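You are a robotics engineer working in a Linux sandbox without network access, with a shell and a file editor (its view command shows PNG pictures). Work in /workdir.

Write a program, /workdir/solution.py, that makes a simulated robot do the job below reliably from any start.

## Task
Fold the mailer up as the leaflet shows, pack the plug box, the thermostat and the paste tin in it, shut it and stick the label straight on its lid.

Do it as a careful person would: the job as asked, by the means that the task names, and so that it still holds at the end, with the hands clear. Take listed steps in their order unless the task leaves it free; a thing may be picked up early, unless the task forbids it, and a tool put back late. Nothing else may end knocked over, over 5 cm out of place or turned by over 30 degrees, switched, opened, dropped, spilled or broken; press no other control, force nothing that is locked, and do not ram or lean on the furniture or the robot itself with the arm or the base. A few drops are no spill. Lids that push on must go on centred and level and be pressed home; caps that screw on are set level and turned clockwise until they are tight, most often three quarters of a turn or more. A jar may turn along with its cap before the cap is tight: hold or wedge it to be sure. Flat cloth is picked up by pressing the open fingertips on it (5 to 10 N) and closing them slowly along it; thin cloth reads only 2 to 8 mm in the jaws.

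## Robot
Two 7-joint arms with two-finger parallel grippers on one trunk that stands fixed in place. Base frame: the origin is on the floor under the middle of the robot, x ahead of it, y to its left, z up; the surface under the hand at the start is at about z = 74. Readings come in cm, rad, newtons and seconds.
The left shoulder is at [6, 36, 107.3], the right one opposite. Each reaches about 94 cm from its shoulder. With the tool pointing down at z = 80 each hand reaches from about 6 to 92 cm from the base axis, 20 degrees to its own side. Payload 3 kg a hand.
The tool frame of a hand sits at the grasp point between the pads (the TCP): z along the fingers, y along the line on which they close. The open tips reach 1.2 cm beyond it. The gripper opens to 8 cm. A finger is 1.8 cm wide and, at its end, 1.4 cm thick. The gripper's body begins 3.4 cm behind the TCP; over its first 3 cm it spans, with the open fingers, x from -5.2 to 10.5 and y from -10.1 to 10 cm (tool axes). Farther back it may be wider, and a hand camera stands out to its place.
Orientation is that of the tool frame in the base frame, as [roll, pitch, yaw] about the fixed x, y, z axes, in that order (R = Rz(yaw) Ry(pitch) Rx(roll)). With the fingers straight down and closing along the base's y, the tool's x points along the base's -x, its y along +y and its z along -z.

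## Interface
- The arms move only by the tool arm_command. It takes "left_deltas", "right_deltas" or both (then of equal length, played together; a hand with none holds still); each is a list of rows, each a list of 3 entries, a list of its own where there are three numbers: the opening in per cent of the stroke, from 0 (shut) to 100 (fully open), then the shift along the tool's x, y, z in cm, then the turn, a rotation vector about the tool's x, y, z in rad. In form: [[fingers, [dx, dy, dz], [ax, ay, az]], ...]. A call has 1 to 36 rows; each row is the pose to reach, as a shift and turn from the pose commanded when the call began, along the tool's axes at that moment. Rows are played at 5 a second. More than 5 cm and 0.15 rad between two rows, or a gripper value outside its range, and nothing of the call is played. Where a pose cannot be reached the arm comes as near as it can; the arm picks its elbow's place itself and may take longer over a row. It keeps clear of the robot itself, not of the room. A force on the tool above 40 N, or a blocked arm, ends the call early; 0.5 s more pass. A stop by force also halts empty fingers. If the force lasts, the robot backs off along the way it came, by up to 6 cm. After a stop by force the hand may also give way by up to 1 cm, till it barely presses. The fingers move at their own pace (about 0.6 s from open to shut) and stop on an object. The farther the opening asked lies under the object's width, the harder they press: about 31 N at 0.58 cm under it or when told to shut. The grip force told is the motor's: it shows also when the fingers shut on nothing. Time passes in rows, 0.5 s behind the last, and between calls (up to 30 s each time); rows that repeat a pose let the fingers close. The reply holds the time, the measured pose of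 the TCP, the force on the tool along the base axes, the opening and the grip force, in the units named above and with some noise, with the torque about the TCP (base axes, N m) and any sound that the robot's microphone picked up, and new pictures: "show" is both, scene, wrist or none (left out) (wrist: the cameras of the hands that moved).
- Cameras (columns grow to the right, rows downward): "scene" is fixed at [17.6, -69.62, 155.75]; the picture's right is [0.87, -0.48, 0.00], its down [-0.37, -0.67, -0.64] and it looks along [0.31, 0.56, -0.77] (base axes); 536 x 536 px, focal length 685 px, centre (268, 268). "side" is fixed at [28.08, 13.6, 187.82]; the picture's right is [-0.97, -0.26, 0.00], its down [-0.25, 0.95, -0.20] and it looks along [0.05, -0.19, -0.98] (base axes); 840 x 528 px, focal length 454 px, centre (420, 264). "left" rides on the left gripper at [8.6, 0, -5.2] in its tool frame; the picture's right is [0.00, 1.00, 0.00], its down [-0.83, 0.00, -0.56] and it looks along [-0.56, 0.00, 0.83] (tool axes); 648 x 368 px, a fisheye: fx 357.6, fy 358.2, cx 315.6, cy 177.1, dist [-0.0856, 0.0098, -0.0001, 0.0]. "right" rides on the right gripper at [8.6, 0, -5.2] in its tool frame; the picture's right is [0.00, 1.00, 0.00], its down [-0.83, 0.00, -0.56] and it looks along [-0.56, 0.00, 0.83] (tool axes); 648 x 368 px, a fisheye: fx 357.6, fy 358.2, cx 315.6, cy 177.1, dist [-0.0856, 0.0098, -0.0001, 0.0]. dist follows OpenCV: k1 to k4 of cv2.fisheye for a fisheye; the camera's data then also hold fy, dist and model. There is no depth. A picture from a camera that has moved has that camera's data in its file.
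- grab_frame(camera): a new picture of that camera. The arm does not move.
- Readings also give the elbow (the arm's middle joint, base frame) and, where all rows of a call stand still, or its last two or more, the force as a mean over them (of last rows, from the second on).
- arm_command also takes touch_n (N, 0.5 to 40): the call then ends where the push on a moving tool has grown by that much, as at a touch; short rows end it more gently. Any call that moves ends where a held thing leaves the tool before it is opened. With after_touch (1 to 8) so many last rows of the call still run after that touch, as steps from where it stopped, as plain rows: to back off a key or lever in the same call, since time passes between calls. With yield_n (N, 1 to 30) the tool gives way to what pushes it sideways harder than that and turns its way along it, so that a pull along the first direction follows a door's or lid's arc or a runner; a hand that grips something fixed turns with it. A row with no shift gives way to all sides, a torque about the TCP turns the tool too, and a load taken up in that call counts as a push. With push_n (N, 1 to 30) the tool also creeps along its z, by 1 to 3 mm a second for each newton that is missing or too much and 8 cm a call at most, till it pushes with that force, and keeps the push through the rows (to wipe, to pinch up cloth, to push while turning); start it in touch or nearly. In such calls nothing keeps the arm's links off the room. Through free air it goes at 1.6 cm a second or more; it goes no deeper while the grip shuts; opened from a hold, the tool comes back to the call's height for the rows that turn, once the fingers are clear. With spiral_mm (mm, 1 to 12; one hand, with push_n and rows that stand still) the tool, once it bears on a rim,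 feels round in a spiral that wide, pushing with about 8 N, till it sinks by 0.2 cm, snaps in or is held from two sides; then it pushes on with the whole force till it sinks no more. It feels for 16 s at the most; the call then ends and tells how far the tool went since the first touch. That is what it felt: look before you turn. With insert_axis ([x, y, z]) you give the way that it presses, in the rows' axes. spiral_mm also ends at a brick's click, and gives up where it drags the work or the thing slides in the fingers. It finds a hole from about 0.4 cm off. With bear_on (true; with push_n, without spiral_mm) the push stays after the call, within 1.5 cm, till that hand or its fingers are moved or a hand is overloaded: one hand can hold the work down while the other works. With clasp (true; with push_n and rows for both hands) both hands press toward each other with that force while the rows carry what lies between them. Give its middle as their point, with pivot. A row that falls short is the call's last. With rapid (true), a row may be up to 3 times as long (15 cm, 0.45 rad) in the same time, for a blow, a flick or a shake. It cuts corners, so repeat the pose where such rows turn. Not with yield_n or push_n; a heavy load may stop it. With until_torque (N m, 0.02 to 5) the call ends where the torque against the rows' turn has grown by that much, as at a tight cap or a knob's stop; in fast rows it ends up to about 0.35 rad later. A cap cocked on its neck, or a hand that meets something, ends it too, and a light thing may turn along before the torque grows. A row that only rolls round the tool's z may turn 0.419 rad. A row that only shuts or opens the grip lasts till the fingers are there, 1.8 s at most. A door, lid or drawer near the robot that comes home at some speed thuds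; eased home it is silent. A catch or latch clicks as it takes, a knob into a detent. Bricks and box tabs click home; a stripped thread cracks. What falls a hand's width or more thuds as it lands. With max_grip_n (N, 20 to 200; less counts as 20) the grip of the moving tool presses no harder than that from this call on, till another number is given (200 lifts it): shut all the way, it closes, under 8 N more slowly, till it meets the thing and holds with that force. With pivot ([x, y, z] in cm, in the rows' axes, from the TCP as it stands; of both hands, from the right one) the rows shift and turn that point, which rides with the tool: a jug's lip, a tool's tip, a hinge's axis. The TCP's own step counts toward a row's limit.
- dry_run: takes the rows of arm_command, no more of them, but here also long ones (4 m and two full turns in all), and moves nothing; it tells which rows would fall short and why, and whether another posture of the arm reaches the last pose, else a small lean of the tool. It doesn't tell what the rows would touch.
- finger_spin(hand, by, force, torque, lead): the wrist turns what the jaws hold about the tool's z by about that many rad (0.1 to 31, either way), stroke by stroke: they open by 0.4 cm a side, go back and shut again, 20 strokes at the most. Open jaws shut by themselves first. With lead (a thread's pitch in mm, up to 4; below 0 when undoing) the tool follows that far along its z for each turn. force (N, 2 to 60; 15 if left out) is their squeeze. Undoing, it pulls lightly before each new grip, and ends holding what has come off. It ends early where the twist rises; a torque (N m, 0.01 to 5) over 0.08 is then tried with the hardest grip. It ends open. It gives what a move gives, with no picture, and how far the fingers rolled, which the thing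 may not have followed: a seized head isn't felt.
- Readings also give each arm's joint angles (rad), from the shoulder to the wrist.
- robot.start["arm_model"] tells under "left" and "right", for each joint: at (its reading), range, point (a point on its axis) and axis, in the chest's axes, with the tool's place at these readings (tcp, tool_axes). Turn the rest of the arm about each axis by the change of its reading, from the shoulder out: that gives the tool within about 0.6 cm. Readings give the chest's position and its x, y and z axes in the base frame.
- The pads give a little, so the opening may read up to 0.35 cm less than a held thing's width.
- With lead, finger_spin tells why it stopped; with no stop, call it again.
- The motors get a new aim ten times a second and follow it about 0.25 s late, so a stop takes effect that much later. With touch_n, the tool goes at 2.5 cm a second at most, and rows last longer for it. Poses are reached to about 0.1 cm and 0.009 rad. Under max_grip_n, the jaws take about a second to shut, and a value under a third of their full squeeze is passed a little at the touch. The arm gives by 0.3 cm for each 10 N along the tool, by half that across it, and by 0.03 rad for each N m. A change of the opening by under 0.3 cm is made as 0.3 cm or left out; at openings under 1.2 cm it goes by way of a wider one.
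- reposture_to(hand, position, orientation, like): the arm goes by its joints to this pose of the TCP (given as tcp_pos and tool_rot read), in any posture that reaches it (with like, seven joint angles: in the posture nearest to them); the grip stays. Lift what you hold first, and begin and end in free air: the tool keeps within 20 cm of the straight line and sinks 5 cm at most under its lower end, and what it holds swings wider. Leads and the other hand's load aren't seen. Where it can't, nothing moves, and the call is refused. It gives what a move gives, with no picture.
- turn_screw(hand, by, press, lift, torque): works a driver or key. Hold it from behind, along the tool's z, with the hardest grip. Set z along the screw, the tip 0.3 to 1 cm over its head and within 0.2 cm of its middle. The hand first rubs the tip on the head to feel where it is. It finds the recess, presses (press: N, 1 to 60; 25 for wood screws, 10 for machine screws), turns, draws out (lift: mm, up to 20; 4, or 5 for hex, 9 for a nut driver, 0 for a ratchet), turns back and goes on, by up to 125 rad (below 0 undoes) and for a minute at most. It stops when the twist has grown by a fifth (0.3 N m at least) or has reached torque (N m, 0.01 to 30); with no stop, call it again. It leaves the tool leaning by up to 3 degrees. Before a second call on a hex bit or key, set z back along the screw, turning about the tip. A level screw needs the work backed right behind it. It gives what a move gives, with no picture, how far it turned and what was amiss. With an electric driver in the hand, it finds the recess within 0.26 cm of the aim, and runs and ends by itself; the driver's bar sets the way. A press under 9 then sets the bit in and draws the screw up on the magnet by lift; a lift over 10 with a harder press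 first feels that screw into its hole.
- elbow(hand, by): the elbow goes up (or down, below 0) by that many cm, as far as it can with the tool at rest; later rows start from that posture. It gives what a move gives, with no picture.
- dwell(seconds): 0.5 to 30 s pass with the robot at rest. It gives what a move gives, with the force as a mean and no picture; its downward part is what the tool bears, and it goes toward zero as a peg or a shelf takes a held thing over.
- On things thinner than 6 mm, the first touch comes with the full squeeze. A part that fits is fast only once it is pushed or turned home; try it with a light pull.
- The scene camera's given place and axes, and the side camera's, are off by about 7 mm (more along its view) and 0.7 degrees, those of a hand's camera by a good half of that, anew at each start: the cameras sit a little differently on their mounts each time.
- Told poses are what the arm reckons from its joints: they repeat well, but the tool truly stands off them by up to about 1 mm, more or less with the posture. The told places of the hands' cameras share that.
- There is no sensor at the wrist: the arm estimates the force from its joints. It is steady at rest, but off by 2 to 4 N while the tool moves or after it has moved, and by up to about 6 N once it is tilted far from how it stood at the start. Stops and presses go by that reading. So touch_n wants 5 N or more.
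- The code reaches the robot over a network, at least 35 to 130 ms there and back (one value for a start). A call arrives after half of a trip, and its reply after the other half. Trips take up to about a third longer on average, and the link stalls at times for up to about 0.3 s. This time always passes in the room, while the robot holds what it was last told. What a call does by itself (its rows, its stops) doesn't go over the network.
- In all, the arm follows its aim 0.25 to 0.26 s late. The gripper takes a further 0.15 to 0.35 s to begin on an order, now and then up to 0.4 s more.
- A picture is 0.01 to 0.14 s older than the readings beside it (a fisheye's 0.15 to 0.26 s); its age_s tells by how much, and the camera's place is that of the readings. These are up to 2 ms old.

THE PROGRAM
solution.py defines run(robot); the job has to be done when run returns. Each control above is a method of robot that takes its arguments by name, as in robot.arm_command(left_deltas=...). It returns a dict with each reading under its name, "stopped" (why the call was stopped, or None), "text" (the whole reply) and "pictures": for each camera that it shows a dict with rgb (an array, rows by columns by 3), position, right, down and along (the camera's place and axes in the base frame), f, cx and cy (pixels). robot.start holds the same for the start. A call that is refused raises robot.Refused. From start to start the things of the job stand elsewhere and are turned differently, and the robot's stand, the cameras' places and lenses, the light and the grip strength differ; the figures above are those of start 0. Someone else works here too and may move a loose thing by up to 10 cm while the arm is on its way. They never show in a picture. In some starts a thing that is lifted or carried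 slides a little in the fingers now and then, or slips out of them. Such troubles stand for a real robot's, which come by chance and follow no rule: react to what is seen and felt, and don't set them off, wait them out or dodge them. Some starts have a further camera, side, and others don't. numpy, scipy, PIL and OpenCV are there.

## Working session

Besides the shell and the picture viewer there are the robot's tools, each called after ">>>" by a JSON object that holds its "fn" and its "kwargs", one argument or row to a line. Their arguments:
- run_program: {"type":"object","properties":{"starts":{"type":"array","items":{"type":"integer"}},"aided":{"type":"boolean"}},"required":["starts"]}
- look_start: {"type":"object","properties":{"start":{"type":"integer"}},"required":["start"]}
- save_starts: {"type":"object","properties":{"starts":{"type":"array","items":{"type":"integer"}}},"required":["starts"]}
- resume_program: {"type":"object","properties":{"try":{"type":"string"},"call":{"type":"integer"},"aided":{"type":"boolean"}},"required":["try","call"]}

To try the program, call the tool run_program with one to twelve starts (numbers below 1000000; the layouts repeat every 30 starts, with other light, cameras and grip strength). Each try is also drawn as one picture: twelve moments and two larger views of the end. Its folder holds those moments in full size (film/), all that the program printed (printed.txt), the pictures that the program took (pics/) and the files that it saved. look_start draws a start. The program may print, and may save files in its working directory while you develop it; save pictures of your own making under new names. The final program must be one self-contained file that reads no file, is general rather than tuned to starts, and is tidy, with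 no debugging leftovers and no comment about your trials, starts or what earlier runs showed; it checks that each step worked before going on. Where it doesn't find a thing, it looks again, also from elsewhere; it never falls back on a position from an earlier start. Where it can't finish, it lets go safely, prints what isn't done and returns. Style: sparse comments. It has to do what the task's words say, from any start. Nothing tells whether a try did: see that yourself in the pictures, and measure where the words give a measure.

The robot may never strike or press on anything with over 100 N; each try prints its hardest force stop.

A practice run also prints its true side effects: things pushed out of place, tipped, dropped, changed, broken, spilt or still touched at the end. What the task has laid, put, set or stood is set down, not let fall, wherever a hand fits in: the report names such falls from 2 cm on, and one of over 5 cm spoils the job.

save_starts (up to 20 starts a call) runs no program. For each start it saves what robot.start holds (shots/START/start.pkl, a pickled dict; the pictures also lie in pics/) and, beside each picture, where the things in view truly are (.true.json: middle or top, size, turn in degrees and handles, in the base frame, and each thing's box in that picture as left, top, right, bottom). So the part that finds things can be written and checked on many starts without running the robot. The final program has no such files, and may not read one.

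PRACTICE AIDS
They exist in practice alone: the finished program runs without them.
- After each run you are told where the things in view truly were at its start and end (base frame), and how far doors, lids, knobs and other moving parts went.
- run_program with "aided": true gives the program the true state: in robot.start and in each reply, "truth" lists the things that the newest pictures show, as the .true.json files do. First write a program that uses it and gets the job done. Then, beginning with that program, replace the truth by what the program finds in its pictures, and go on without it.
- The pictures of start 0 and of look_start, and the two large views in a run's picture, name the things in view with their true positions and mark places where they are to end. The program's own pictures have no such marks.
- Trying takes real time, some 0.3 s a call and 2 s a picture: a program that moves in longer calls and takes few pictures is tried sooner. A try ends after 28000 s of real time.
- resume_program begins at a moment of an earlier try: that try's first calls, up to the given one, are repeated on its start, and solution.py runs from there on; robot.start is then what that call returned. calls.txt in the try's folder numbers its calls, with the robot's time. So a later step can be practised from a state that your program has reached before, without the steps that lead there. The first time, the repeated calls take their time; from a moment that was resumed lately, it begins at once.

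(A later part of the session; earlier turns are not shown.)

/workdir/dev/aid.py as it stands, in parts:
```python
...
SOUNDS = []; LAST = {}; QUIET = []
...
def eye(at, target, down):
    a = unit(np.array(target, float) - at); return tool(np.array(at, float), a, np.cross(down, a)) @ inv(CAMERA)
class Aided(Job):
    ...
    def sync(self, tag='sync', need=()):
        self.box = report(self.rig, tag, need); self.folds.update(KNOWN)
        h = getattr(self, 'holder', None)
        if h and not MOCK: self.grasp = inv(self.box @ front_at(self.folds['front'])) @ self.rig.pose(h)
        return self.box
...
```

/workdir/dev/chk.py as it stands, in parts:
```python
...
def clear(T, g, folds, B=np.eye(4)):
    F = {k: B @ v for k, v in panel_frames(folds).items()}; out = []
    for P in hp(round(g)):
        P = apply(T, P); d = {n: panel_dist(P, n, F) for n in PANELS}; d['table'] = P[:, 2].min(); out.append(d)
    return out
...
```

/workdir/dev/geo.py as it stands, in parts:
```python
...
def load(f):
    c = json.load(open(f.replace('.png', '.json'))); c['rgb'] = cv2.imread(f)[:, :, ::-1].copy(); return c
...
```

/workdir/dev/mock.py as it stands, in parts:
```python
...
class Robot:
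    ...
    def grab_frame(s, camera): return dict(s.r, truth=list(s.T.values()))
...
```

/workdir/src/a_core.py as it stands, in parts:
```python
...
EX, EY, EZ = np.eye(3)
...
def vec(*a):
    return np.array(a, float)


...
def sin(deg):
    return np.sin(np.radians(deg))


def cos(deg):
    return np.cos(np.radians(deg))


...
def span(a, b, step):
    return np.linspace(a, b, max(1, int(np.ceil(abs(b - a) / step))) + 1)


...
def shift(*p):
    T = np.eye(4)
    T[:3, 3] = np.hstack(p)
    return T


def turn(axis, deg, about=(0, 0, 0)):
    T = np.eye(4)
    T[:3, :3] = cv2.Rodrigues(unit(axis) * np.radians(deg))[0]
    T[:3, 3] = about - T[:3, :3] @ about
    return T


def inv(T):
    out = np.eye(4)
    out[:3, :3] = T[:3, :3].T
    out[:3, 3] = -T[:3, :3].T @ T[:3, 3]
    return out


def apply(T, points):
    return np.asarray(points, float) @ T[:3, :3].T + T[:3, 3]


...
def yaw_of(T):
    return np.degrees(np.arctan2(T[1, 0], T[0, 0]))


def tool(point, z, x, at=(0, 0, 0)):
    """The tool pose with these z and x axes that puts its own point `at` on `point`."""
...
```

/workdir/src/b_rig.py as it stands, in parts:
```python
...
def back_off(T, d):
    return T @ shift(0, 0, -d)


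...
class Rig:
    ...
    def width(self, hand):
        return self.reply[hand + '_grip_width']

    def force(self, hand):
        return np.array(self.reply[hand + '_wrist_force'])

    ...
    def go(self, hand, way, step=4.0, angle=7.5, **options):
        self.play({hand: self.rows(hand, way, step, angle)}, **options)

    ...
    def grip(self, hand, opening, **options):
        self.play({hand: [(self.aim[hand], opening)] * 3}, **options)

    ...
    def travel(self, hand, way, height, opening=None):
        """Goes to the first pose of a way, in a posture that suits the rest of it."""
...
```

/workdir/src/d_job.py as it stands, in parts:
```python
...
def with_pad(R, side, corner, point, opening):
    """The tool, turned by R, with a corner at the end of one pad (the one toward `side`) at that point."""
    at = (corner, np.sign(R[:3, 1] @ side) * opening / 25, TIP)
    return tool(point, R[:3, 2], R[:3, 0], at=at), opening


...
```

```bash
cd /workdir; cat dev/aid.py dev/mock.py dev/l1.py dev/env.sh dev/geo.py dev/lab.py dev/sheet.py; for i in 1 2 3 4 5 6 7 8 9 10; do echo "--- h$i"; cat dev/h$i.py; done
```

```text
# ---------------------------------------------------------------- dev aids
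np.set_printoptions(suppress=True, precision=2, linewidth=200)
NAMES = {'front': 'front wall', 'back': 'back wall', 'lid': 'lid', 'tuck': 'tuck flap'}
for _s in HANDS:
    NAMES.update({f'{_s} {a}': f'{_s} {b}' for a, b in (('front ear', 'front ear'), ('back ear', 'back ear'), ('wing', 'lid wing'), ('outer', 'outer wall'), ('top', 'wall top'), ('inner', 'inner wall'))})
SOUNDS = []; LAST = {}; QUIET = []
_play = Rig.play
def _heard(self, *a, **k):
    try: return _play(self, *a, **k)
    finally: SOUNDS.extend(' <%s>' % x[:70] for x in self.reply['text'].splitlines() if re.search('sound|click|hear|thud', x))
Rig.play = _heard
KNOWN = {}; MOCK = False
def truth(rig, cams=('side',), need=()):
    T = {}
    for c in list(cams) + ['scene', 'left', 'right']:
        if c not in cams and 'mailer' in T and all('mailer ' + NAMES.get(n, '') in T or n in T for n in need): break
        for t in rig.robot.grab_frame(camera=c)['truth']: T.setdefault(t['name'], t)
    return T
def true_box(T):
    m = T['mailer']; yaw = m['yaw']; v = 0
    for n in ('front', 'back', 'left outer', 'right outer'):
        t = T.get('mailer ' + NAMES[n])
        if t: v += complex(*t['axis'][:2]) / complex(*PANELS[n][2][:2])
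    if v: yaw = np.degrees(np.angle(v))
    return on_table(*m['centre'][:2], yaw)
def true_folds(T):
    return {n: T['mailer ' + k]['now'] for n, k in NAMES.items() if 'mailer ' + k in T}
def report(rig, tag, need=(), cams=('side',), box=None):
    T = truth(rig, cams, need); B = true_box(T); f = true_folds(T); KNOWN.update(f)
    ab = lambda n: ''.join(w[0] for w in n.split()).upper() if ' ' in n else n
    s = '%s: box %s %.1f z%.2f t%s |' % (tag, B[:2, 3], yaw_of(B), T['mailer']['centre'][2] - 74.15, T['mailer']['tilt'])
    s += ' '.join('%s=%.0f' % (ab(n), a) for n, a in f.items() if abs(a - LAST.get(n, 0)) > 1.5 or n in need); LAST.update({n: a for n, a in f.items() if abs(a - LAST.get(n, 0)) > 1.5})
    s += ''.join(' z%s=%.1f' % (ab(n), T['mailer ' + NAMES[n]]['centre'][2] - 74.15) for n in need if 'mailer ' + NAMES[n] in T and tag == 'tilted')
    for h in HANDS:
        p = apply(inv(B), rig.pose(h)[:3, 3])
        if np.linalg.norm(p) < 33 and h not in QUIET: s += ' | %s %s F%s w%.2f' % (h[0], p, np.round(rig.force(h) @ B[:3, :3]).astype(int), rig.width(h))
    print(s + ''.join(SOUNDS)); SOUNDS.clear(); return B
CAMERA = tool(vec(8.6, 0, -5.2), vec(-.56, 0, .83), EY)
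def eye(at, target, down):
    a = unit(np.array(target, float) - at); return tool(np.array(at, float), a, np.cross(down, a)) @ inv(CAMERA)
class Aided(Job):
    def __init__(self, robot):
        global JOB
        JOB = self; Job.__init__(self, robot); self.rig.strained = {h for h in HANDS if np.linalg.norm(self.rig.force(h)) > 9}
        if not MOCK: __import__('pickle').dump({k: v for k, v in robot.start.items() if k != 'pictures'}, open('resume.pkl', 'wb'))
    def note(self, tag, need=('front',)): return report(self.rig, tag, need)
    def sync(self, tag='sync', need=()):
        self.box = report(self.rig, tag, need); self.folds.update(KNOWN)
        h = getattr(self, 'holder', None)
        if h and not MOCK: self.grasp = inv(self.box @ front_at(self.folds['front'])) @ self.rig.pose(h)
        return self.box
def insist(f):
    for k in range(5):
        try: return f()
        except Stopped as e: print('insist', str(e)[:60])
def _find_item(self, name):
    t = truth(self.rig, ('side',), [name])[name]
    return on_table(*t['centre'][:2], wrap(t['yaw'], 180) - 90 if name == 'plug box' else -90)
Aided.find_item = _find_item
def _regain(self, hand, need=('front',)):
    B = self.sync('resume', need); self.rig.opening[hand] = 0; self.holder = hand; self.grasp = inv(B @ front_at(self.folds['front'])) @ self.rig.pose(hand)
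Aided.regain = _regain
"""kinematic stand-in for the robot: python dev/mock.py START [yaw x y]"""
import sys, pickle, json, glob, copy, numpy as np
from scipy.spatial.transform import Rotation
S = {}; exec(open('/workdir/solution.py').read(), S)
S['MOCK'] = True; SEEN = set(); FACES = {n: S['outer_face'](n, .8) + (0, 0, .15) for n in S['PANELS']}
class Robot:
    class Refused(Exception): pass
    def __init__(s, n):
        s.start = pickle.load(open(f'/workdir/shots/{n}/start.pkl', 'rb')); s.T = {}
        for f in glob.glob(f'/workdir/shots/{n}/pics/*.true.json'):
            for t in json.load(open(f))['things']: s.T.setdefault(t['name'], t)
        s.T = {k: v for k, v in s.T.items() if 'now' not in v}
        s.arms = {h: S['Arm'](s.start, h) for h in S['HANDS']}; s.r = dict(s.start); s.n = 0; s.t = 0
        s.q = {h: np.array(s.start[h + '_joint angles']) for h in s.arms}; s.P = {}
        for h in s.arms:
            s.P[h] = S['shift'](s.start[h + '_tcp_pos']); s.P[h][:3, :3] = Rotation.from_euler('xyz', s.start[h + '_tool_rot']).as_matrix()
    def arm_command(s, **a):
        s.n += 1; rows = {h: a[h + '_deltas'] for h in s.arms if h + '_deltas' in a}; P0 = dict(s.P); worst = 99; notes = {}
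        for i in range(len(next(iter(rows.values())))):
            s.t += .2
            for h, r in rows.items():
                g, d, w = r[i]; D = S['shift'](d); D[:3, :3] = Rotation.from_rotvec(w).as_matrix(); T = P0[h] @ D
                E = S['inv'](s.P[h]) @ T; assert np.linalg.norm(E[:3, 3]) <= 5 and np.linalg.norm(S['rotvec'](E)) <= .15 and 0 <= g <= 100 and len(r) <= 36
                q = s.arms[h].solve(T, s.q[h])
                if q is None:
                    if s.n not in SEEN: print('  mock: call', s.n, h, 'unreachable', T[:3, 3], s.q[h]); SEEN.add(s.n)
                else: s.q[h] = q
                s.P[h] = T; s.r[h + "_grip_width"] = max(.3, g * .08)
                if i % 2 or i == len(r) - 1: s.check(h, T, g, notes)
            A, B = (s.arms[h].balls(s.q[h]) for h in s.arms)
            worst = min(worst, (np.linalg.norm(A[:, None, :3] - B[None, :, :3], axis=2) - A[:, None, 3] - B[None, :, 3]).min())
            hh = S['box_distance'](S['apply'](S['inv'](s.P['left']) @ s.P['right'], S['box_points'](S['hand_boxes'](100)[6:], 2)), S['hand_boxes'](100)[6:]).min()
            if hh < 1.5: notes['hands'] = min(hh, notes.get('hands', 9))
        if worst < 2.5: notes['arms'] = worst
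        if notes: print('  mock: call', s.n, [f.name for f in __import__('traceback').extract_stack() if f.filename == '<string>' and f.name not in ('play', '_heard', 'go', '<lambda>', 'push', 'insist', 'grip')][-2:], ' '.join('%s %.1f' % kv for kv in notes.items()))
        for h in s.arms:
            s.r[h + '_tcp_pos'] = s.P[h][:3, 3].tolist(); s.r[h + '_tool_rot'] = Rotation.from_matrix(s.P[h][:3, :3]).as_euler('xyz').tolist(); s.r[h + '_joint angles'] = s.q[h].tolist()
        fr = sys._getframe()
        while fr:
            if fr.f_code.co_name == 'pick' and g == 0: s.r[fr.f_locals['hand'] + '_grip_width'] = S['ITEMS'][fr.f_locals['name']][1]
            fr = fr.f_back
        s.r['left_mean force'] = s.r['right_mean force'] = 0
        s.r['stopped'] = None; s.r['text'] = 'heard: click'; return dict(s.r)
    def check(s, h, T, g, notes):
        boxes = np.vstack([S['hand_boxes'](g), [((-4.2, -4.2, -29), (4.2, 4.2, -10.4))]]); d = {}
        corners = S['apply'](T, S['box_points'](boxes, 2.5)); d['table'] = S['apply'](T, S['box_points'](boxes[6:], 99))[:, 2].min() - 74
        d['tips'] = corners[:, 2].min() - 74 + .45
        f = s.T.get('label feeder')
        if f: d['feeder'] = S['box_distance'](S['apply'](S['inv'](S['on_table'](*f['centre'][:2], f['yaw'])), corners), np.array([((-6, -8.5, 0), (6, 6, 7.5))])).min() - 1
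        J = S.get('JOB')
        if J:
            F = S['panel_frames'](J.folds)
            for n, P in FACES.items(): d[n] = S['box_distance'](S['apply'](S['inv'](T) @ J.box @ F[n], P), boxes[6:]).min()
            if __import__('os').environ.get('FINGERS'):
                for n, P in FACES.items(): d['f ' + n] = S['box_distance'](S['apply'](S['inv'](T) @ J.box @ F[n], P), boxes[:6]).min() + .3
        for k, v in d.items():
            if v < .5: notes[h[0] + ':' + k] = min(v, notes.get(h[0] + ':' + k, 9))
    def dwell(s, seconds): s.t += seconds; return dict(s.r)
    def grab_frame(s, camera): return dict(s.r, truth=list(s.T.values()))
r = Robot(int(sys.argv[1]))
if __import__('os').environ.get('FROM'):
    r.start = pickle.load(open(__import__('os').environ['FROM'], 'rb')); r.r = dict(r.start)
    for h in r.arms:
        r.q[h] = np.array(r.start[h + '_joint angles']); r.P[h] = S['shift'](r.start[h + '_tcp_pos']); r.P[h][:3, :3] = Rotation.from_euler('xyz', r.start[h + '_tool_rot']).as_matrix()
if len(sys.argv) > 2: r.T['mailer'].update(yaw=float(sys.argv[2]), centre=[float(sys.argv[3]), float(sys.argv[4]), 74.1])
if __import__('os').environ.get('PARKED'):
    for n, x in (('plug box', 46), ('paste tin', 57), ('thermostat', 66)): r.T[n].update(centre=[x, 54, 75], yaw=0)
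S['KNOWN'].update(json.loads(__import__('os').environ.get('FOLDS', '{}')))
def report(rig, *a, **k):
    if getattr(r, 'synced', 0): S['KNOWN'].clear(); return S['JOB'].box
    r.synced = 1; return S['true_box'](r.T)
S['report'] = report
_t = S['Rig'].touch
S['Rig'].touch = lambda self, hand, way, step, force=5: (self.go(hand, S['between'](self.aim[hand], way[-1], np.linalg.norm(way[-1][:3,3]-self.aim[hand][:3,3])/1.9)[:1], step), True)[1]
S['run'](r); print('mock ok', r.n, 'calls', round(r.t), 's')

def run(robot):
    J = Aided(robot); rig = J.rig; h = 'right'
    def tell(tag):
        T = {}
        for c in ('scene', 'right', 'side'):
            for t in robot.grab_frame(camera=c)['truth']: T.setdefault(t['name'], t)
        print(tag, {k: v for k, v in T.get('label', {}).items() if k not in ('name', 'box')}, rig.pose(h)[:3, 3], rig.force(h), rig.width(h)); return T
    T = tell('start'); L = shift(T['label']['centre']) @ turn(EZ, T['label']['yaw'])
    R = tool(vec(0, 0, 0), vec(0, cos(75), -sin(75)), EX)
    def at(a, opening, out=0):
        edge = vec(0, -3.3 - 2.4 * cos(a) - out, 2.4 * sin(a))
        P, g = with_pad(R, -EY, 0, edge + np.interp(a, (0, 60), (0.8, 1.3)) * R[:3, 2], opening)
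        return L @ P, g
    way = [at(a, 100) for a in span(-10, 75, 5)]
    first = at(-10, 100, 1)
    rig.travel(h, [back_off(first[0], 5), first[0]] + [P for P, _ in way], 95, 100)
    rig.go(h, [first, way[0]], step=0.5); tell('under')
    rig.go(h, way[:10], step=0.15); tell('35')
    rig.go(h, way[9:], step=0.15); tell('75')
    rig.go(h, [at(75, 0)], step=0.4); rig.grip(h, 0, max_grip_n=20); tell('shut')
    G = rig.aim[h]
    rig.go(h, [shift(L[:3, :3] @ vec(0, 3.5, 4)) @ G], step=0.3); tell('peel')
    rig.go(h, [shift(L[:3, :3] @ vec(0, 7, 9)) @ G, shift(L[:3, :3] @ vec(0, 7, 13)) @ G], step=0.3); tell('off')
    rig.wait(2); tell('rest')
export BOXED='{"front":89,"back":89,"left front ear":90,"right front ear":90,"left back ear":90,"right back ear":90,"left outer":90,"left top":90,"left inner":90,"right outer":90,"right top":90,"right inner":90}'
import json, glob, pickle, numpy as np, cv2
def load(f):
    c = json.load(open(f.replace('.png', '.json'))); c['rgb'] = cv2.imread(f)[:, :, ::-1].copy(); return c
def project(c, P):
    D = np.asarray(P, float) - np.array(c['position'])
    x, y, z = D @ np.array(c['right']), D @ np.array(c['down']), D @ np.array(c['along'])
    if c.get('model') == 'fisheye':
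        r = np.hypot(x, y) + 1e-9; t = np.arctan2(r, z); k = c['dist']
        d = t * (1 + k[0] * t**2 + k[1] * t**4 + k[2] * t**6 + k[3] * t**8)
        return np.stack([c['cx'] + c['f'] * d * x / r, c['cy'] + c['fy'] * d * y / r], -1)
    return np.stack([c['cx'] + c['f'] * x / z, c['cy'] + c['f'] * y / z], -1)
def rect(c, o, u, v, ur, vr, s, grid=1, lab=2):
    """picture of the plane o + a u + b v; a to the right, b up"""
    a = np.arange(ur[0], ur[1], 1 / s); b = np.arange(vr[1], vr[0], -1 / s)
    A, B = np.meshgrid(a, b)
    q = project(c, np.array(o) + A[..., None] * np.array(u) + B[..., None] * np.array(v)).astype(np.float32) - 0.5
    im = cv2.remap(np.ascontiguousarray(c['rgb'][:, :, ::-1]), q[..., 0], q[..., 1], cv2.INTER_CUBIC)
    if grid:
        for x in np.arange(np.ceil(ur[0]), ur[1], grid):
            for y in np.arange(np.ceil(vr[0]), vr[1], grid):
                cv2.circle(im, (int(round((x - ur[0]) * s)), int(round((vr[1] - y) * s))), 1, (0, 255, 255) if (x % 5 or y % 5) else (0, 0, 255), -1)
        for x in np.arange(np.ceil(ur[0]), ur[1], 1):
            if x % lab == 0: cv2.putText(im, '%d' % x, (int((x - ur[0]) * s) - 6, im.shape[0] - 4), 0, .4, (0, 255, 0), 1)
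        for y in np.arange(np.ceil(vr[0]), vr[1], 1):
            if y % lab == 0: cv2.putText(im, '%d' % y, (2, int((vr[1] - y) * s) + 4), 0, .4, (0, 255, 0), 1)
    return im
exec(open('/workdir/dev/gap.py').read())
import pickle
def things(n):
    th = {}
    for f in glob.glob(f'/workdir/shots/{n}/pics/*.true.json'):
        for t in json.load(open(f))['things']: th.setdefault(t['name'], t)
    return th
def start(n): return pickle.load(open(f'/workdir/shots/{n}/start.pkl', 'rb'))
"""python dev/sheet.py RUN out.png n1 n2 ... : contact sheet of a run's pictures"""
import sys, glob, cv2, numpy as np
run = glob.glob('/workdir/runs/%s*' % sys.argv[1])[0]; ims = []
for n in sys.argv[3:]:
    f = glob.glob(run + '/pics/%s_*.png' % n.zfill(3))[0]; im = cv2.imread(f)
    if 'side' in f: im = im[60:428, 150:798]
    elif 'scene' in f: im = cv2.resize(im[120:420, 0:528], (648, 368))
    cv2.putText(im, f.split('/')[-1][:-4], (5, 18), 0, .6, (0, 255, 255), 2); ims.append(im)
if len(ims) % 2: ims.append(ims[0] * 0)
cv2.imwrite('/workdir/pics/' + sys.argv[2], np.vstack([np.hstack(ims[i:i + 2]) for i in range(0, len(ims), 2)]))
--- h1

def run(robot):
    J = Aided(robot); rig = J.rig; J.regain('right')
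    if MOCK:
        J.grasp = pinch('right', 6.5, 0); rig.travel('right', [J.front_pose(74)], 92, 0); rig.rest('left')
    J.slide(on_table(52, 8, -90)); J.sync('slid', ['front'])
    J.set_front(); J.sync('set', ['front'])
    J.fold_front_ear('left'); J.sync('LFE', ['left front ear'])
    J.fold_back_ear('left'); J.sync('LBE', ['left back ear'])
    J.lift_side('left'); J.sync('LS', ['left outer'])
--- h2

def run(robot):
    J = Aided(robot); rig = J.rig; J.regain('right')
    if MOCK:
        J.grasp = pinch('right'); rig.travel('right', [J.front_pose(90)], 92, 0); rig.rest('left')
    J.fold_back_ear('left'); J.sync('LBE', ['left back ear'])
    J.lift_side('left'); J.sync('LS', ['left outer'])
    J.change_hands(); J.sync('changed', ['front'])
    J.fold_front_ear('right'); J.sync('RFE', ['right front ear'])
    J.fold_back_ear('right'); J.sync('RBE', ['right back ear'])
    J.lift_side('right'); J.sync('RS', ['right outer'])
--- h3

def run(robot):
    J = Aided(robot); rig = J.rig; J.regain('left')
    if MOCK:
        J.grasp = pinch('left'); rig.travel('left', [J.front_pose(90)], 92, 0); rig.rest('right')
    J.raise_back('right')
    J.bend_front(82); J.let_go('left'); J.holder = None; J.sync('free', ['front', 'back', 'left back ear'])
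    J.press_on('left', 9.55, 2.7, 6.1, 1.3); J.note('pressed', ['front', 'back', 'left back ear'])
    J.let_go('right'); J.sync('alone', ['front', 'back', 'left back ear'])
    J.roll_side('right')
    J.let_go('right', 40); J.sync('done', ['front', 'back', 'right inner'])
--- h4

def run(robot):
    J = Aided(robot); rig = J.rig; J.regain('left')
    if MOCK:
        J.grasp = pinch('left'); rig.travel('left', [J.front_pose(90)], 92, 0); rig.rest('right')
    J.raise_back('right')
    J.pin_walls('left'); print(np.degrees(rotvec(inv(J.box @ tool(vec(0, 0, 0), -EZ, -EX)) @ rig.pose('left'))))
    J.let_go('right'); J.sync('free', ['front', 'back', 'right back ear'])
    J.roll_side('right')
    J.let_go('right', 70); J.sync('done', ['front', 'back', 'right inner'])
--- h5

def run(robot):
    J = Aided(robot); rig = J.rig; J.regain('left'); rig.opening['right'] = 0
    J.pin_walls('left'); print(np.degrees(rotvec(inv(J.box @ turn(EZ, 11) @ tool(vec(0, 0, 0), -EZ, -EX)) @ rig.pose('left'))))
    J.let_go('right'); J.sync('free', ['front', 'back', 'right back ear', 'left back ear'])
    if J.folds['back'] < 80: return
    J.roll_side('right')
    J.let_go('right', 70); J.sync('done', ['front', 'back', 'right inner'])
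--- h6

def run(robot):
    J = Aided(robot); rig = J.rig; N = ['right outer', 'right top', 'right inner', 'front', 'back']
    J.sync('resume', N); rig.opening['right'] = 28; h = 'right'; out = J.box[:3, 0]
    rig.grip(h, 0); print(rig.reply['text']); J.note('shut', N)
    rig.grip(h, 20); J.note('open', N)
    for k in range(4):
        rig.go(h, [shift(0, 0, -0.2) @ rig.aim[h]], step=0.05); J.note('down', N)
    print(rig.reply['text'][:200])
    rig.go(h, [shift(0, 0, 2) @ rig.aim[h]], step=0.5); J.note('up', N)
--- h7

def run(robot):
    J = Aided(robot); rig = J.rig; J.holder = None; rig.strained = {'left'}
    J.sync('resume', ['front', 'back'])
    rig.go('right', [shift(0, 0, 6) @ rig.aim['right']])
    rig.relax('left'); rig.go('left', [shift(0, 0, 4) @ rig.aim['left']]); rig.rest('left')
    J.sync('free', ['front', 'back', 'left back ear', 'left front ear'])
    J.hold_box('right')
    J.roll_side('left')
    rig.relax('right'); rig.go('right', [shift(0, 0, 4) @ rig.aim['right']]); rig.rest('right')
    J.sync('box', ['front', 'back', 'left inner', 'lid'])
    for name in ITEMS:
        J.pack(name, 'left')
        J.sync(name, ['lid'])
        T = truth(rig, ('left',))
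        for n in ITEMS:
            if n in T: print(n, apply(inv(J.box), T[n]['centre']), T[n].get('tilt'))
--- h8

def run(robot):
    J = Aided(robot); rig = J.rig; J.holder = None; rig.strained = {'right'}
    J.sync('resume', ['front', 'back'])
    rig.go('left', [shift(0, 0, 4) @ rig.aim['left']])
    rig.relax('right'); rig.go('right', [shift(0, 0, 4) @ rig.aim['right']]); rig.rest('right')
    J.sync('box', ['front', 'back', 'left inner', 'lid'])
    for name in ITEMS:
        J.pack(name, 'left')
        J.sync(name, ['lid'])
        T = truth(rig, ('left',))
        for n in ITEMS:
            if n in T: print(n, apply(inv(J.box), T[n]['centre']), T[n].get('tilt'))
--- h9

def run(robot):
    J = Aided(robot); rig = J.rig; J.holder = None
    J.sync('resume', ['lid'])
    rig.rest('left'); J.hold_box('left', 9, -11, 4); J.sync('held'); J.fold_wing('right'); rig.rest('right'); J.unhand('left')
    J.hold_box('right', 9, -11, 4); J.sync('held'); J.fold_wing('left'); J.fold_tuck('left'); rig.rest('left'); J.unhand('right')
    J.sync('ready', ['lid', 'tuck'])
    J.enter_wings(); rig.rest('left')
    J.sync('wings', ['lid', 'tuck'])
    J.enter_tuck('right')
--- h10

def run(robot):
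    J = Aided(robot); rig = J.rig; J.holder = None
    J.sync('resume', ['lid'])
    J.hold_rim('left'); J.sync('held', ['lid'])
    J.shut_lid('right'); rig.rest('right'); J.unhand('left'); J.sync('end', ['lid', 'tuck'])
```

```bash
cd /workdir; grep -v grab runs/079*/calls.txt | tail -20; ls runs/079*/pics | grep png | tail -30; cat runs/079*/printed.txt | cut -c1-260
```

```text
423 783.7 s arm_command
425 787.4 s arm_command
427 789.3 s arm_command
429 792.5 s arm_command
430 798.1 s arm_command
432 799.4 s arm_command
433 805.0 s dwell
435 809.6 s arm_command
436 810.8 s arm_command
437 811.6 s arm_command
438 817.0 s arm_command
442 820.7 s arm_command
443 823.7 s arm_command
447 828.3 s arm_command
451 832.6 s arm_command
455 835.4 s arm_command
456 836.6 s arm_command
460 841.0 s arm_command
464 848.9 s arm_command
468 851.7 s dwell
507_scene.png
508_right.png
509_side.png
512_scene.png
513_right.png
514_side.png
516_scene.png
517_right.png
518_side.png
520_scene.png
521_right.png
522_side.png
525_scene.png
526_right.png
527_side.png
529_scene.png
530_right.png
531_side.png
533_scene.png
534_right.png
535_side.png
537_scene.png
538_right.png
539_side.png
start {'centre': [64.7, -35.7, 81.5], 'size': [7.6, 11.4, 0.0], 'yaw': -121.0, 'tilt': 0, 'foot_top_z': [81.4, 81.6]} [ 41.89 -42.   108.01] [-1.7  0.1 -0.6] 0.0
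under {'centre': [64.7, -35.7, 81.5], 'size': [7.6, 11.4, 0.0], 'yaw': -121.0, 'tilt': 0, 'foot_top_z': [81.5, 81.6]} [ 63.11 -34.67  82.57] [-4.4  3.3  1. ] 8.0
35 {'centre': [64.8, -35.8, 82.4], 'size': [7.6, 11.4, 0.0], 'yaw': -121.0, 'tilt': 0, 'foot_top_z': [81.5, 83.3]} [ 63.52 -34.93  84.09] [-1.   1.9  0.2] 7.98
75 {'centre': [65.3, -36.1, 83.1], 'size': [7.6, 11.4, 0.0], 'yaw': -121.0, 'tilt': 0, 'foot_top_z': [81.5, 84.7]} [ 64.75 -35.7   84.88] [-0.3  2.2  1.5] 7.98
shut {'centre': [63.2, -34.9, 85.0], 'size': [7.6, 11.4, 0.0], 'yaw': -121.0, 'tilt': 67, 'foot_top_z': [81.5, 88.5]} [ 61.72 -33.8   84.41] [ 2.2 -2.6 14.4] 0.04
peel {'centre': [67.4, -37.4, 85.0], 'size': [7.6, 11.4, 0.0], 'yaw': -121.0, 'tilt': 42, 'foot_top_z': [81.5, 88.6]} [ 64.44 -35.43  87.79] [-2.1  0.5  0.8] 0.04
off {'centre': [68.2, -38.0, 92.0], 'size': [7.6, 11.4, 0.0], 'yaw': -121.0, 'tilt': 78, 'foot_top_z': [86.4, 97.6]} [ 67.42 -37.29  96.81] [-2.3  0.8  0.2] 0.04
rest {'centre': [68.2, -38.0, 92.0], 'size': [7.6, 11.4, 0.0], 'yaw': -121.0, 'tilt': 79, 'foot_top_z': [86.4, 97.6]} [ 67.42 -37.3   96.78] [-2.3  0.7  0.3] 0.04
```

View /workdir/start0/pics/000_scene.png

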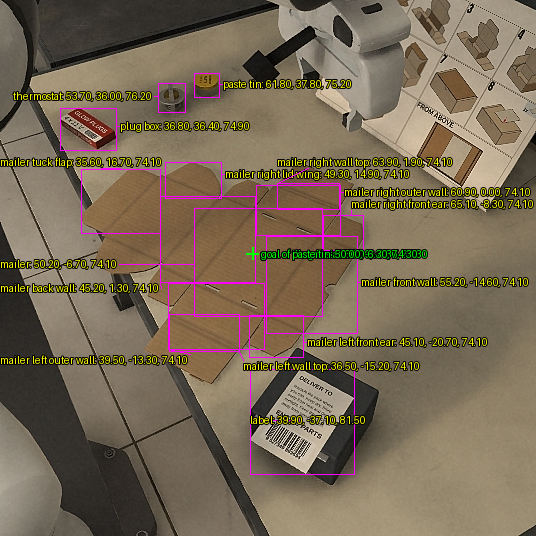

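```bash
cd /workdir; python dev/sheet.py 079 a.png 512 513 520 521 525 526 537 538
```

```text
(no output)
```

View /workdir/pics/a.png

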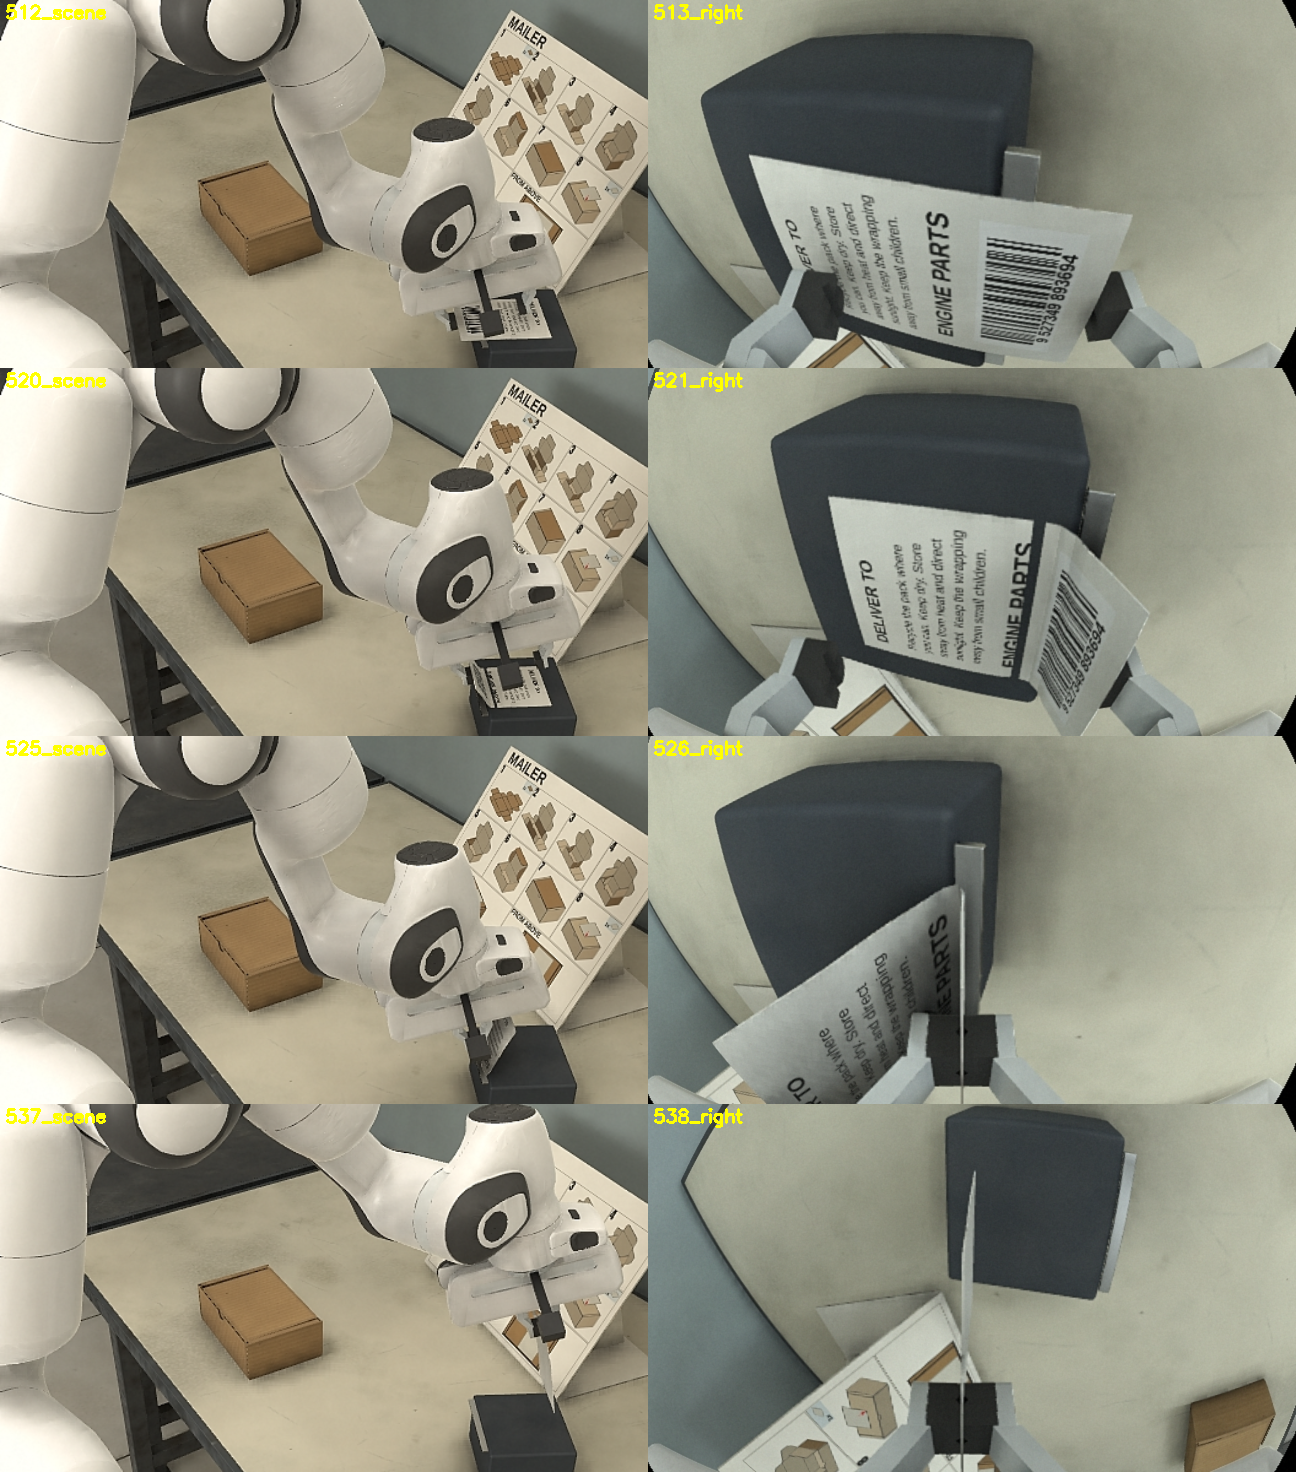

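```bash
cd /workdir; ls pics | head -80; python - <<'E'
import cv2
im=cv2.imread('runs/079_start15/pics/507_scene.png'); print(im.shape)
cv2.imwrite('pics/a.png', cv2.resize(im[100:420,380:536],None,fx=4,fy=4,interpolation=cv2.INTER_CUBIC))
E
```

```text
a.png
b.png
feeder.png
items.png
layouts.png
sheet0.png
sheet1.png
sheet2.png
(536, 536, 3)
```

```bash
cd /workdir; ls runs | head -20; ls runs/003_start0/pics | grep png; ls runs/00[12]*/pics | grep png | head -40
```

```text
003_start0
004_start0
005_start0
006_start15
007_start15
008_start15
009_start15
010_start15
011_start15
012_start15
013_start15
014_start15
015_start15
016_start15
017_start15
018_start15
019_start15
020_start15
021_start15
022_start15
000_left.png
000_right.png
000_scene.png
000_side.png
002_side.png
003_scene.png
005_right.png
007_right.png
010_right.png
013_right.png
014_scene.png
015_side.pngls: cannot access 'runs/00[12]*/pics': No such file or directory
```

View /workdir/pics/a.png

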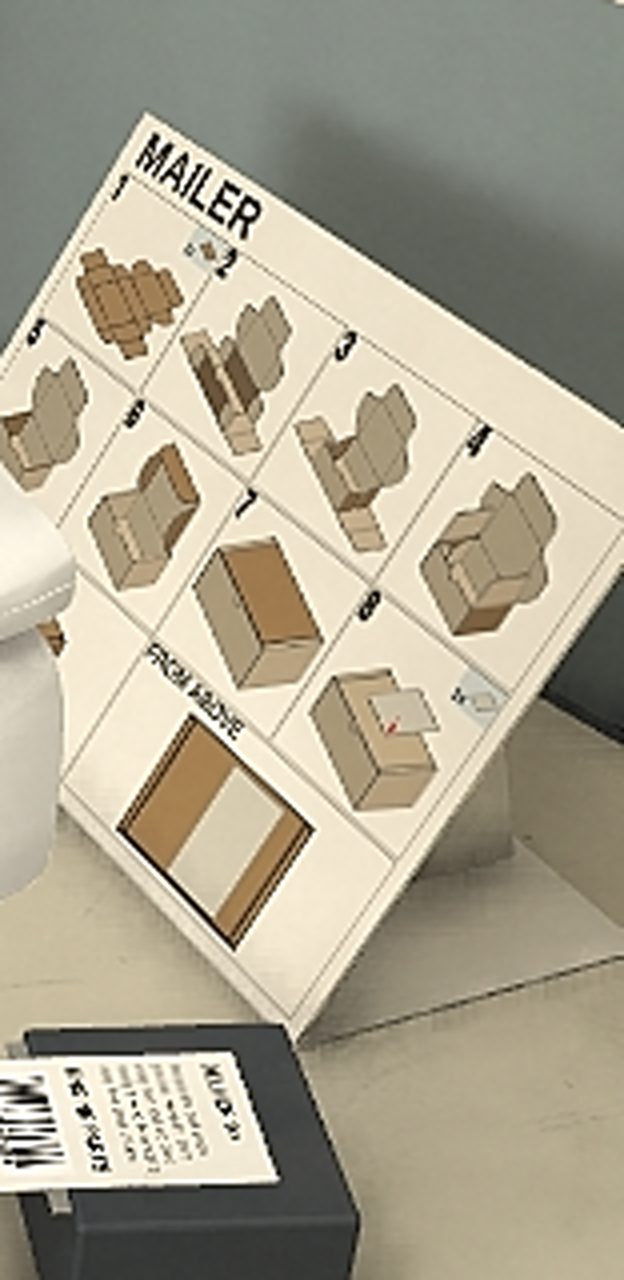

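```bash
cd /workdir; python - <<'E'
import json,glob
for n in (0,15):
    th={}
    for f in glob.glob(f'shots/{n}/pics/*.true.json'):
        d=json.load(open(f))
        print(f,[k for k in d if k!='things'])
        for t in d['things']: th.setdefault(t['name'],t)
    for k,t in th.items():
        if 'now' not in t: print(n,{a:b for a,b in t.items() if a!='box'})
E
python - <<'E'
import cv2,numpy as np
ims=[]
for n in (0,1,2,3,4,5,6,7,8,9,15,16):
    im=cv2.imread(f'/workdir/shots/{n}/pics/000_scene.png'); ims.append(im[0:330,306:536])
cv2.imwrite('/workdir/pics/a.png',np.vstack([np.hstack(ims[:6]),np.hstack(ims[6:])]))
E
```

```text
shots/0/pics/000_side.true.json ['time_s']
shots/0/pics/000_scene.true.json ['time_s']
shots/0/pics/000_right.true.json ['time_s']
shots/0/pics/000_left.true.json ['time_s']
0 {'name': 'mailer', 'centre': [50.2, -6.7, 74.1], 'size': [18.6, 12.3, 0.3], 'yaw': 32.0, 'tilt': 0, 'foot_top_z': [74.0, 74.3]}
0 {'name': 'plug box', 'centre': [36.8, 36.4, 74.9], 'size': [10.5, 4.5, 1.8], 'yaw': -70.0, 'tilt': 0, 'foot_top_z': [74.0, 75.8]}
0 {'name': 'mailer inside', 'top': [50.0, -6.3, 74.3], 'size': [14.2, 9.6], 'yaw': 32.0}
0 {'name': 'thermostat', 'centre': [53.7, 36.0, 76.2], 'size': [5.2, 5.2, 4.4], 'yaw': 71.0, 'tilt': 0, 'foot_top_z': [74.0, 78.3]}
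0 {'name': 'paste tin', 'centre': [61.8, 37.8, 75.2], 'size': [4.9, 4.9, 2.5], 'yaw': -117.0, 'tilt': 0, 'foot_top_z': [74.0, 76.5]}
0 {'name': 'label', 'centre': [39.9, -37.1, 81.5], 'size': [7.6, 11.4, 0.0], 'yaw': -61.0, 'tilt': 0, 'foot_top_z': [81.4, 81.6]}
shots/15/pics/000_side.true.json ['time_s']
shots/15/pics/000_scene.true.json ['time_s']
shots/15/pics/000_right.true.json ['time_s']
shots/15/pics/000_left.true.json ['time_s']
15 {'name': 'mailer', 'centre': [54.0, -5.3, 74.1], 'size': [18.6, 12.3, 0.3], 'yaw': -83.0, 'tilt': 0, 'foot_top_z': [74.0, 74.3]}
15 {'name': 'plug box', 'centre': [47.8, 32.7, 74.9], 'size': [10.5, 4.5, 1.8], 'yaw': -22.0, 'tilt': 0, 'foot_top_z': [74.0, 75.8]}
15 {'name': 'mailer inside', 'top': [54.4, -5.3, 74.3], 'size': [14.2, 9.6], 'yaw': -83.0}
15 {'name': 'thermostat', 'centre': [82.0, 23.6, 76.2], 'size': [5.2, 5.2, 4.4], 'yaw': 160.0, 'tilt': 0, 'foot_top_z': [74.0, 78.3]}
15 {'name': 'paste tin', 'centre': [58.5, 25.8, 75.2], 'size': [4.9, 4.9, 2.5], 'yaw': 167.0, 'tilt': 0, 'foot_top_z': [74.0, 76.5]}
15 {'name': 'label', 'centre': [64.7, -35.7, 81.5], 'size': [7.6, 11.4, 0.0], 'yaw': -121.0, 'tilt': 0, 'foot_top_z': [81.4, 81.6]}
15 {'name': 'label feeder', 'centre': [66.9, -37.0, 77.7], 'size': [12.0, 11.8, 7.5], 'yaw': -121.0, 'tilt': 0, 'foot_top_z': [74.0, 81.5]}
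```

View /workdir/pics/a.png

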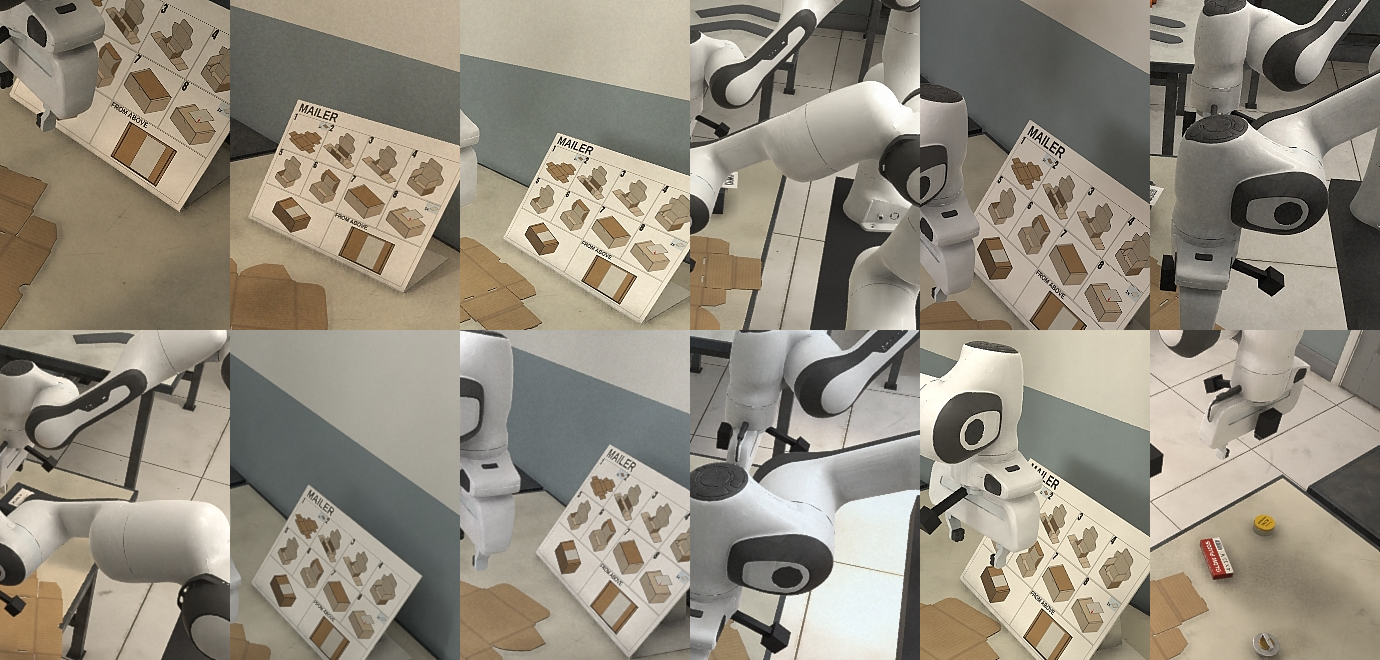

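```bash
cd /workdir; python - <<'E'
import cv2,numpy as np
ims=[]
for n,(x,y) in ((0,(306+143,152)),(1,(306+136,250)),(2,(306+152,280)),(8,(306+154,608-330))):
    im=cv2.imread(f'/workdir/shots/{n}/pics/000_scene.png'); ims.append(cv2.resize(im[y-45:y+45,x-45:x+45],None,fx=4,fy=4,interpolation=cv2.INTER_CUBIC))
im=cv2.imread('runs/079_start15/pics/537_scene.png'); ims.append(cv2.resize(im[262:352,390:480],None,fx=4,fy=4,interpolation=cv2.INTER_CUBIC))
im=cv2.imread('runs/079_start15/pics/507_scene.png'); ims.append(cv2.resize(im[262:352,390:480],None,fx=4,fy=4,interpolation=cv2.INTER_CUBIC))
cv2.imwrite('/workdir/pics/a.png',np.vstack([np.hstack(ims[:3]),np.hstack(ims[3:])]))
E
```

```text
(no output)
```

View /workdir/pics/a.png

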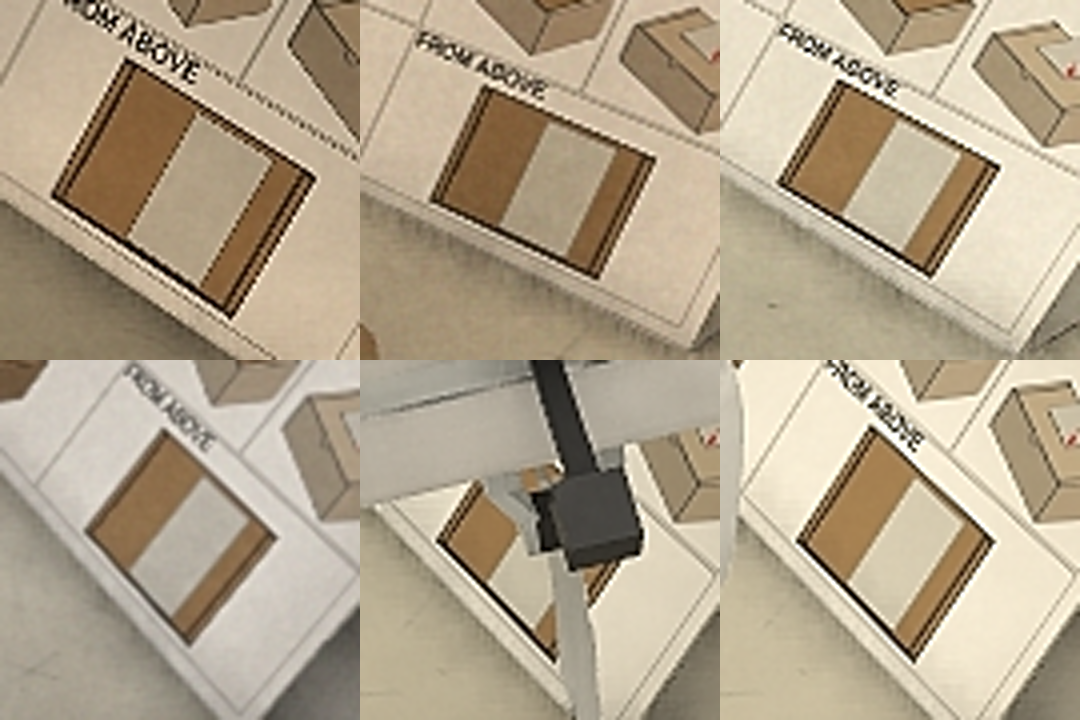

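```bash
cd /workdir; python - <<'E'
import cv2,numpy as np
for C,L in (([(128,60),(316,177),(232,317),(52,195)],[(197,110),(274,158),(205,282),(131,233)]),([(839,80),(1000,166),(933,276),(779,182)],[(897,118),(962,152),(907,250),(845,214)])):
    H=cv2.getPerspectiveTransform(np.float32(C),np.float32([(-9.48,6.3),(9.48,6.3),(9.48,-6.3),(-9.48,-6.3)]))
    print(cv2.perspectiveTransform(np.float32([L]),H).round(2))
E
grep -n -i "label" runs/079*/*.txt | grep -v printed | cut -c1-300 | head; ls runs/079*
```

```text
[[[-1.97  5.83]
  [ 5.72  5.84]
  [ 6.04 -5.2 ]
  [-1.59 -5.25]]]
[[[-1.89  5.67]
  [ 5.61  5.75]
  [ 5.97 -5.43]
  [-1.41 -5.57]]]
calls.txt
film
film.png
pics
printed.txt
resume.pkl
solution.py
```

```bash
cd /workdir
cat > dev/l2.py <<'E'

TAB, LABEL = 3.8, 11.4
def tab_fork(tab, main, opening, out=0):
    z = vec(0, cos(75), -sin(75))
    edge = vec(0, LABEL / 2 - (LABEL - TAB) * cos(main) - TAB * cos(tab) - out, (LABEL - TAB) * sin(main) + TAB * sin(tab))
    return with_pad(tool(vec(0, 0, 0), z, EX), -EY, 0, edge + np.interp(tab, (0, 60), (0.8, 1.7)) * z, opening)

def run(robot):
    J = Aided(robot); rig = J.rig; h = 'right'
    def tell(tag, F=None):
        T = {}
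        for c in ('side', 'right', 'left', 'scene'):
            for t in robot.grab_frame(camera=c)['truth']: T.setdefault(t['name'], t)
            if 'label' in T and c != 'side' and tag != 'start': break
        t = T.get('label')
        if t and F is not None: print(tag, apply(inv(F), t['centre']), 'yaw %.1f' % (t['yaw'] - yaw_of(F)), 'tilt', t['tilt'], np.array(t['foot_top_z']) - F[2, 3], 'F', rig.force(h), rig.width(h), ''.join(SOUNDS)); SOUNDS.clear()
        return T
    T = tell('start'); L = shift(T['label']['centre']) @ turn(EZ, T['label']['yaw'])
    at = lambda F, *a: (F @ tab_fork(*a)[0], a[2])
    way = [at(L, a, 0, np.interp(a, (25, 75), (100, 18))) for a in span(-6, 75, 3)]
    first = at(L, -6, 0, 100, 1)
    rig.travel(h, [back_off(first[0], 5), first[0]] + [P for P, _ in way], 95, 100)
    rig.go(h, [first, way[0]], step=0.5)
    rig.go(h, way, step=0.15); tell('75', L)
    rig.go(h, [at(L, 75, 0, 0)], step=0.25, max_grip_n=20); rig.grip(h, 0); tell('shut', L)
    rig.go(h, [at(L, 75, b, 0) for b in span(0, 75, 3)]); tell('peel', L)
    rig.go(h, [shift(0, 0, 4) @ rig.aim[h]], step=1); tell('off', L)
    B = J.sync('box', ['lid']); G = B @ shift(2, 0.16, 6.8)
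    rig.go('left', [eye(apply(B, (-22, 0, 17)), apply(B, (0, 0, 9)), -EZ)]) if 0 else None
    lay = [at(G, 75, b, 0) for b in span(77, 0, 3)]
    rig.go(h, [shift(0, 0, 3) @ lay[0][0]], step=2); tell('above', G)
    rig.go(h, lay[:1], step=0.3); tell('touch', G)
    rig.go(h, lay[:14]); tell('38', G)
    rig.go(h, lay[13:]); tell('0', G)
    rig.go(h, [shift(0, 0, -0.1) @ rig.aim[h]], step=0.05); tell('down', G)
    rig.go(h, [at(G, 75, 0, 20)], step=0.25); tell('open', G)
    rig.go(h, [at(G, a, 0, np.interp(a, (25, 75), (100, 20))) for a in span(75, 10, 3)], step=0.15); tell('10', G)
    rig.go(h, [at(G, 10, 0, 100, 1.5)], step=0.2); tell('out', G)
    rig.go(h, [shift(0, 0, 6) @ rig.aim[h]], step=1); tell('up', G); J.sync('box', ['lid'])
E
. dev/env.sh; ./mk l2; echo built
```

```text
built
```

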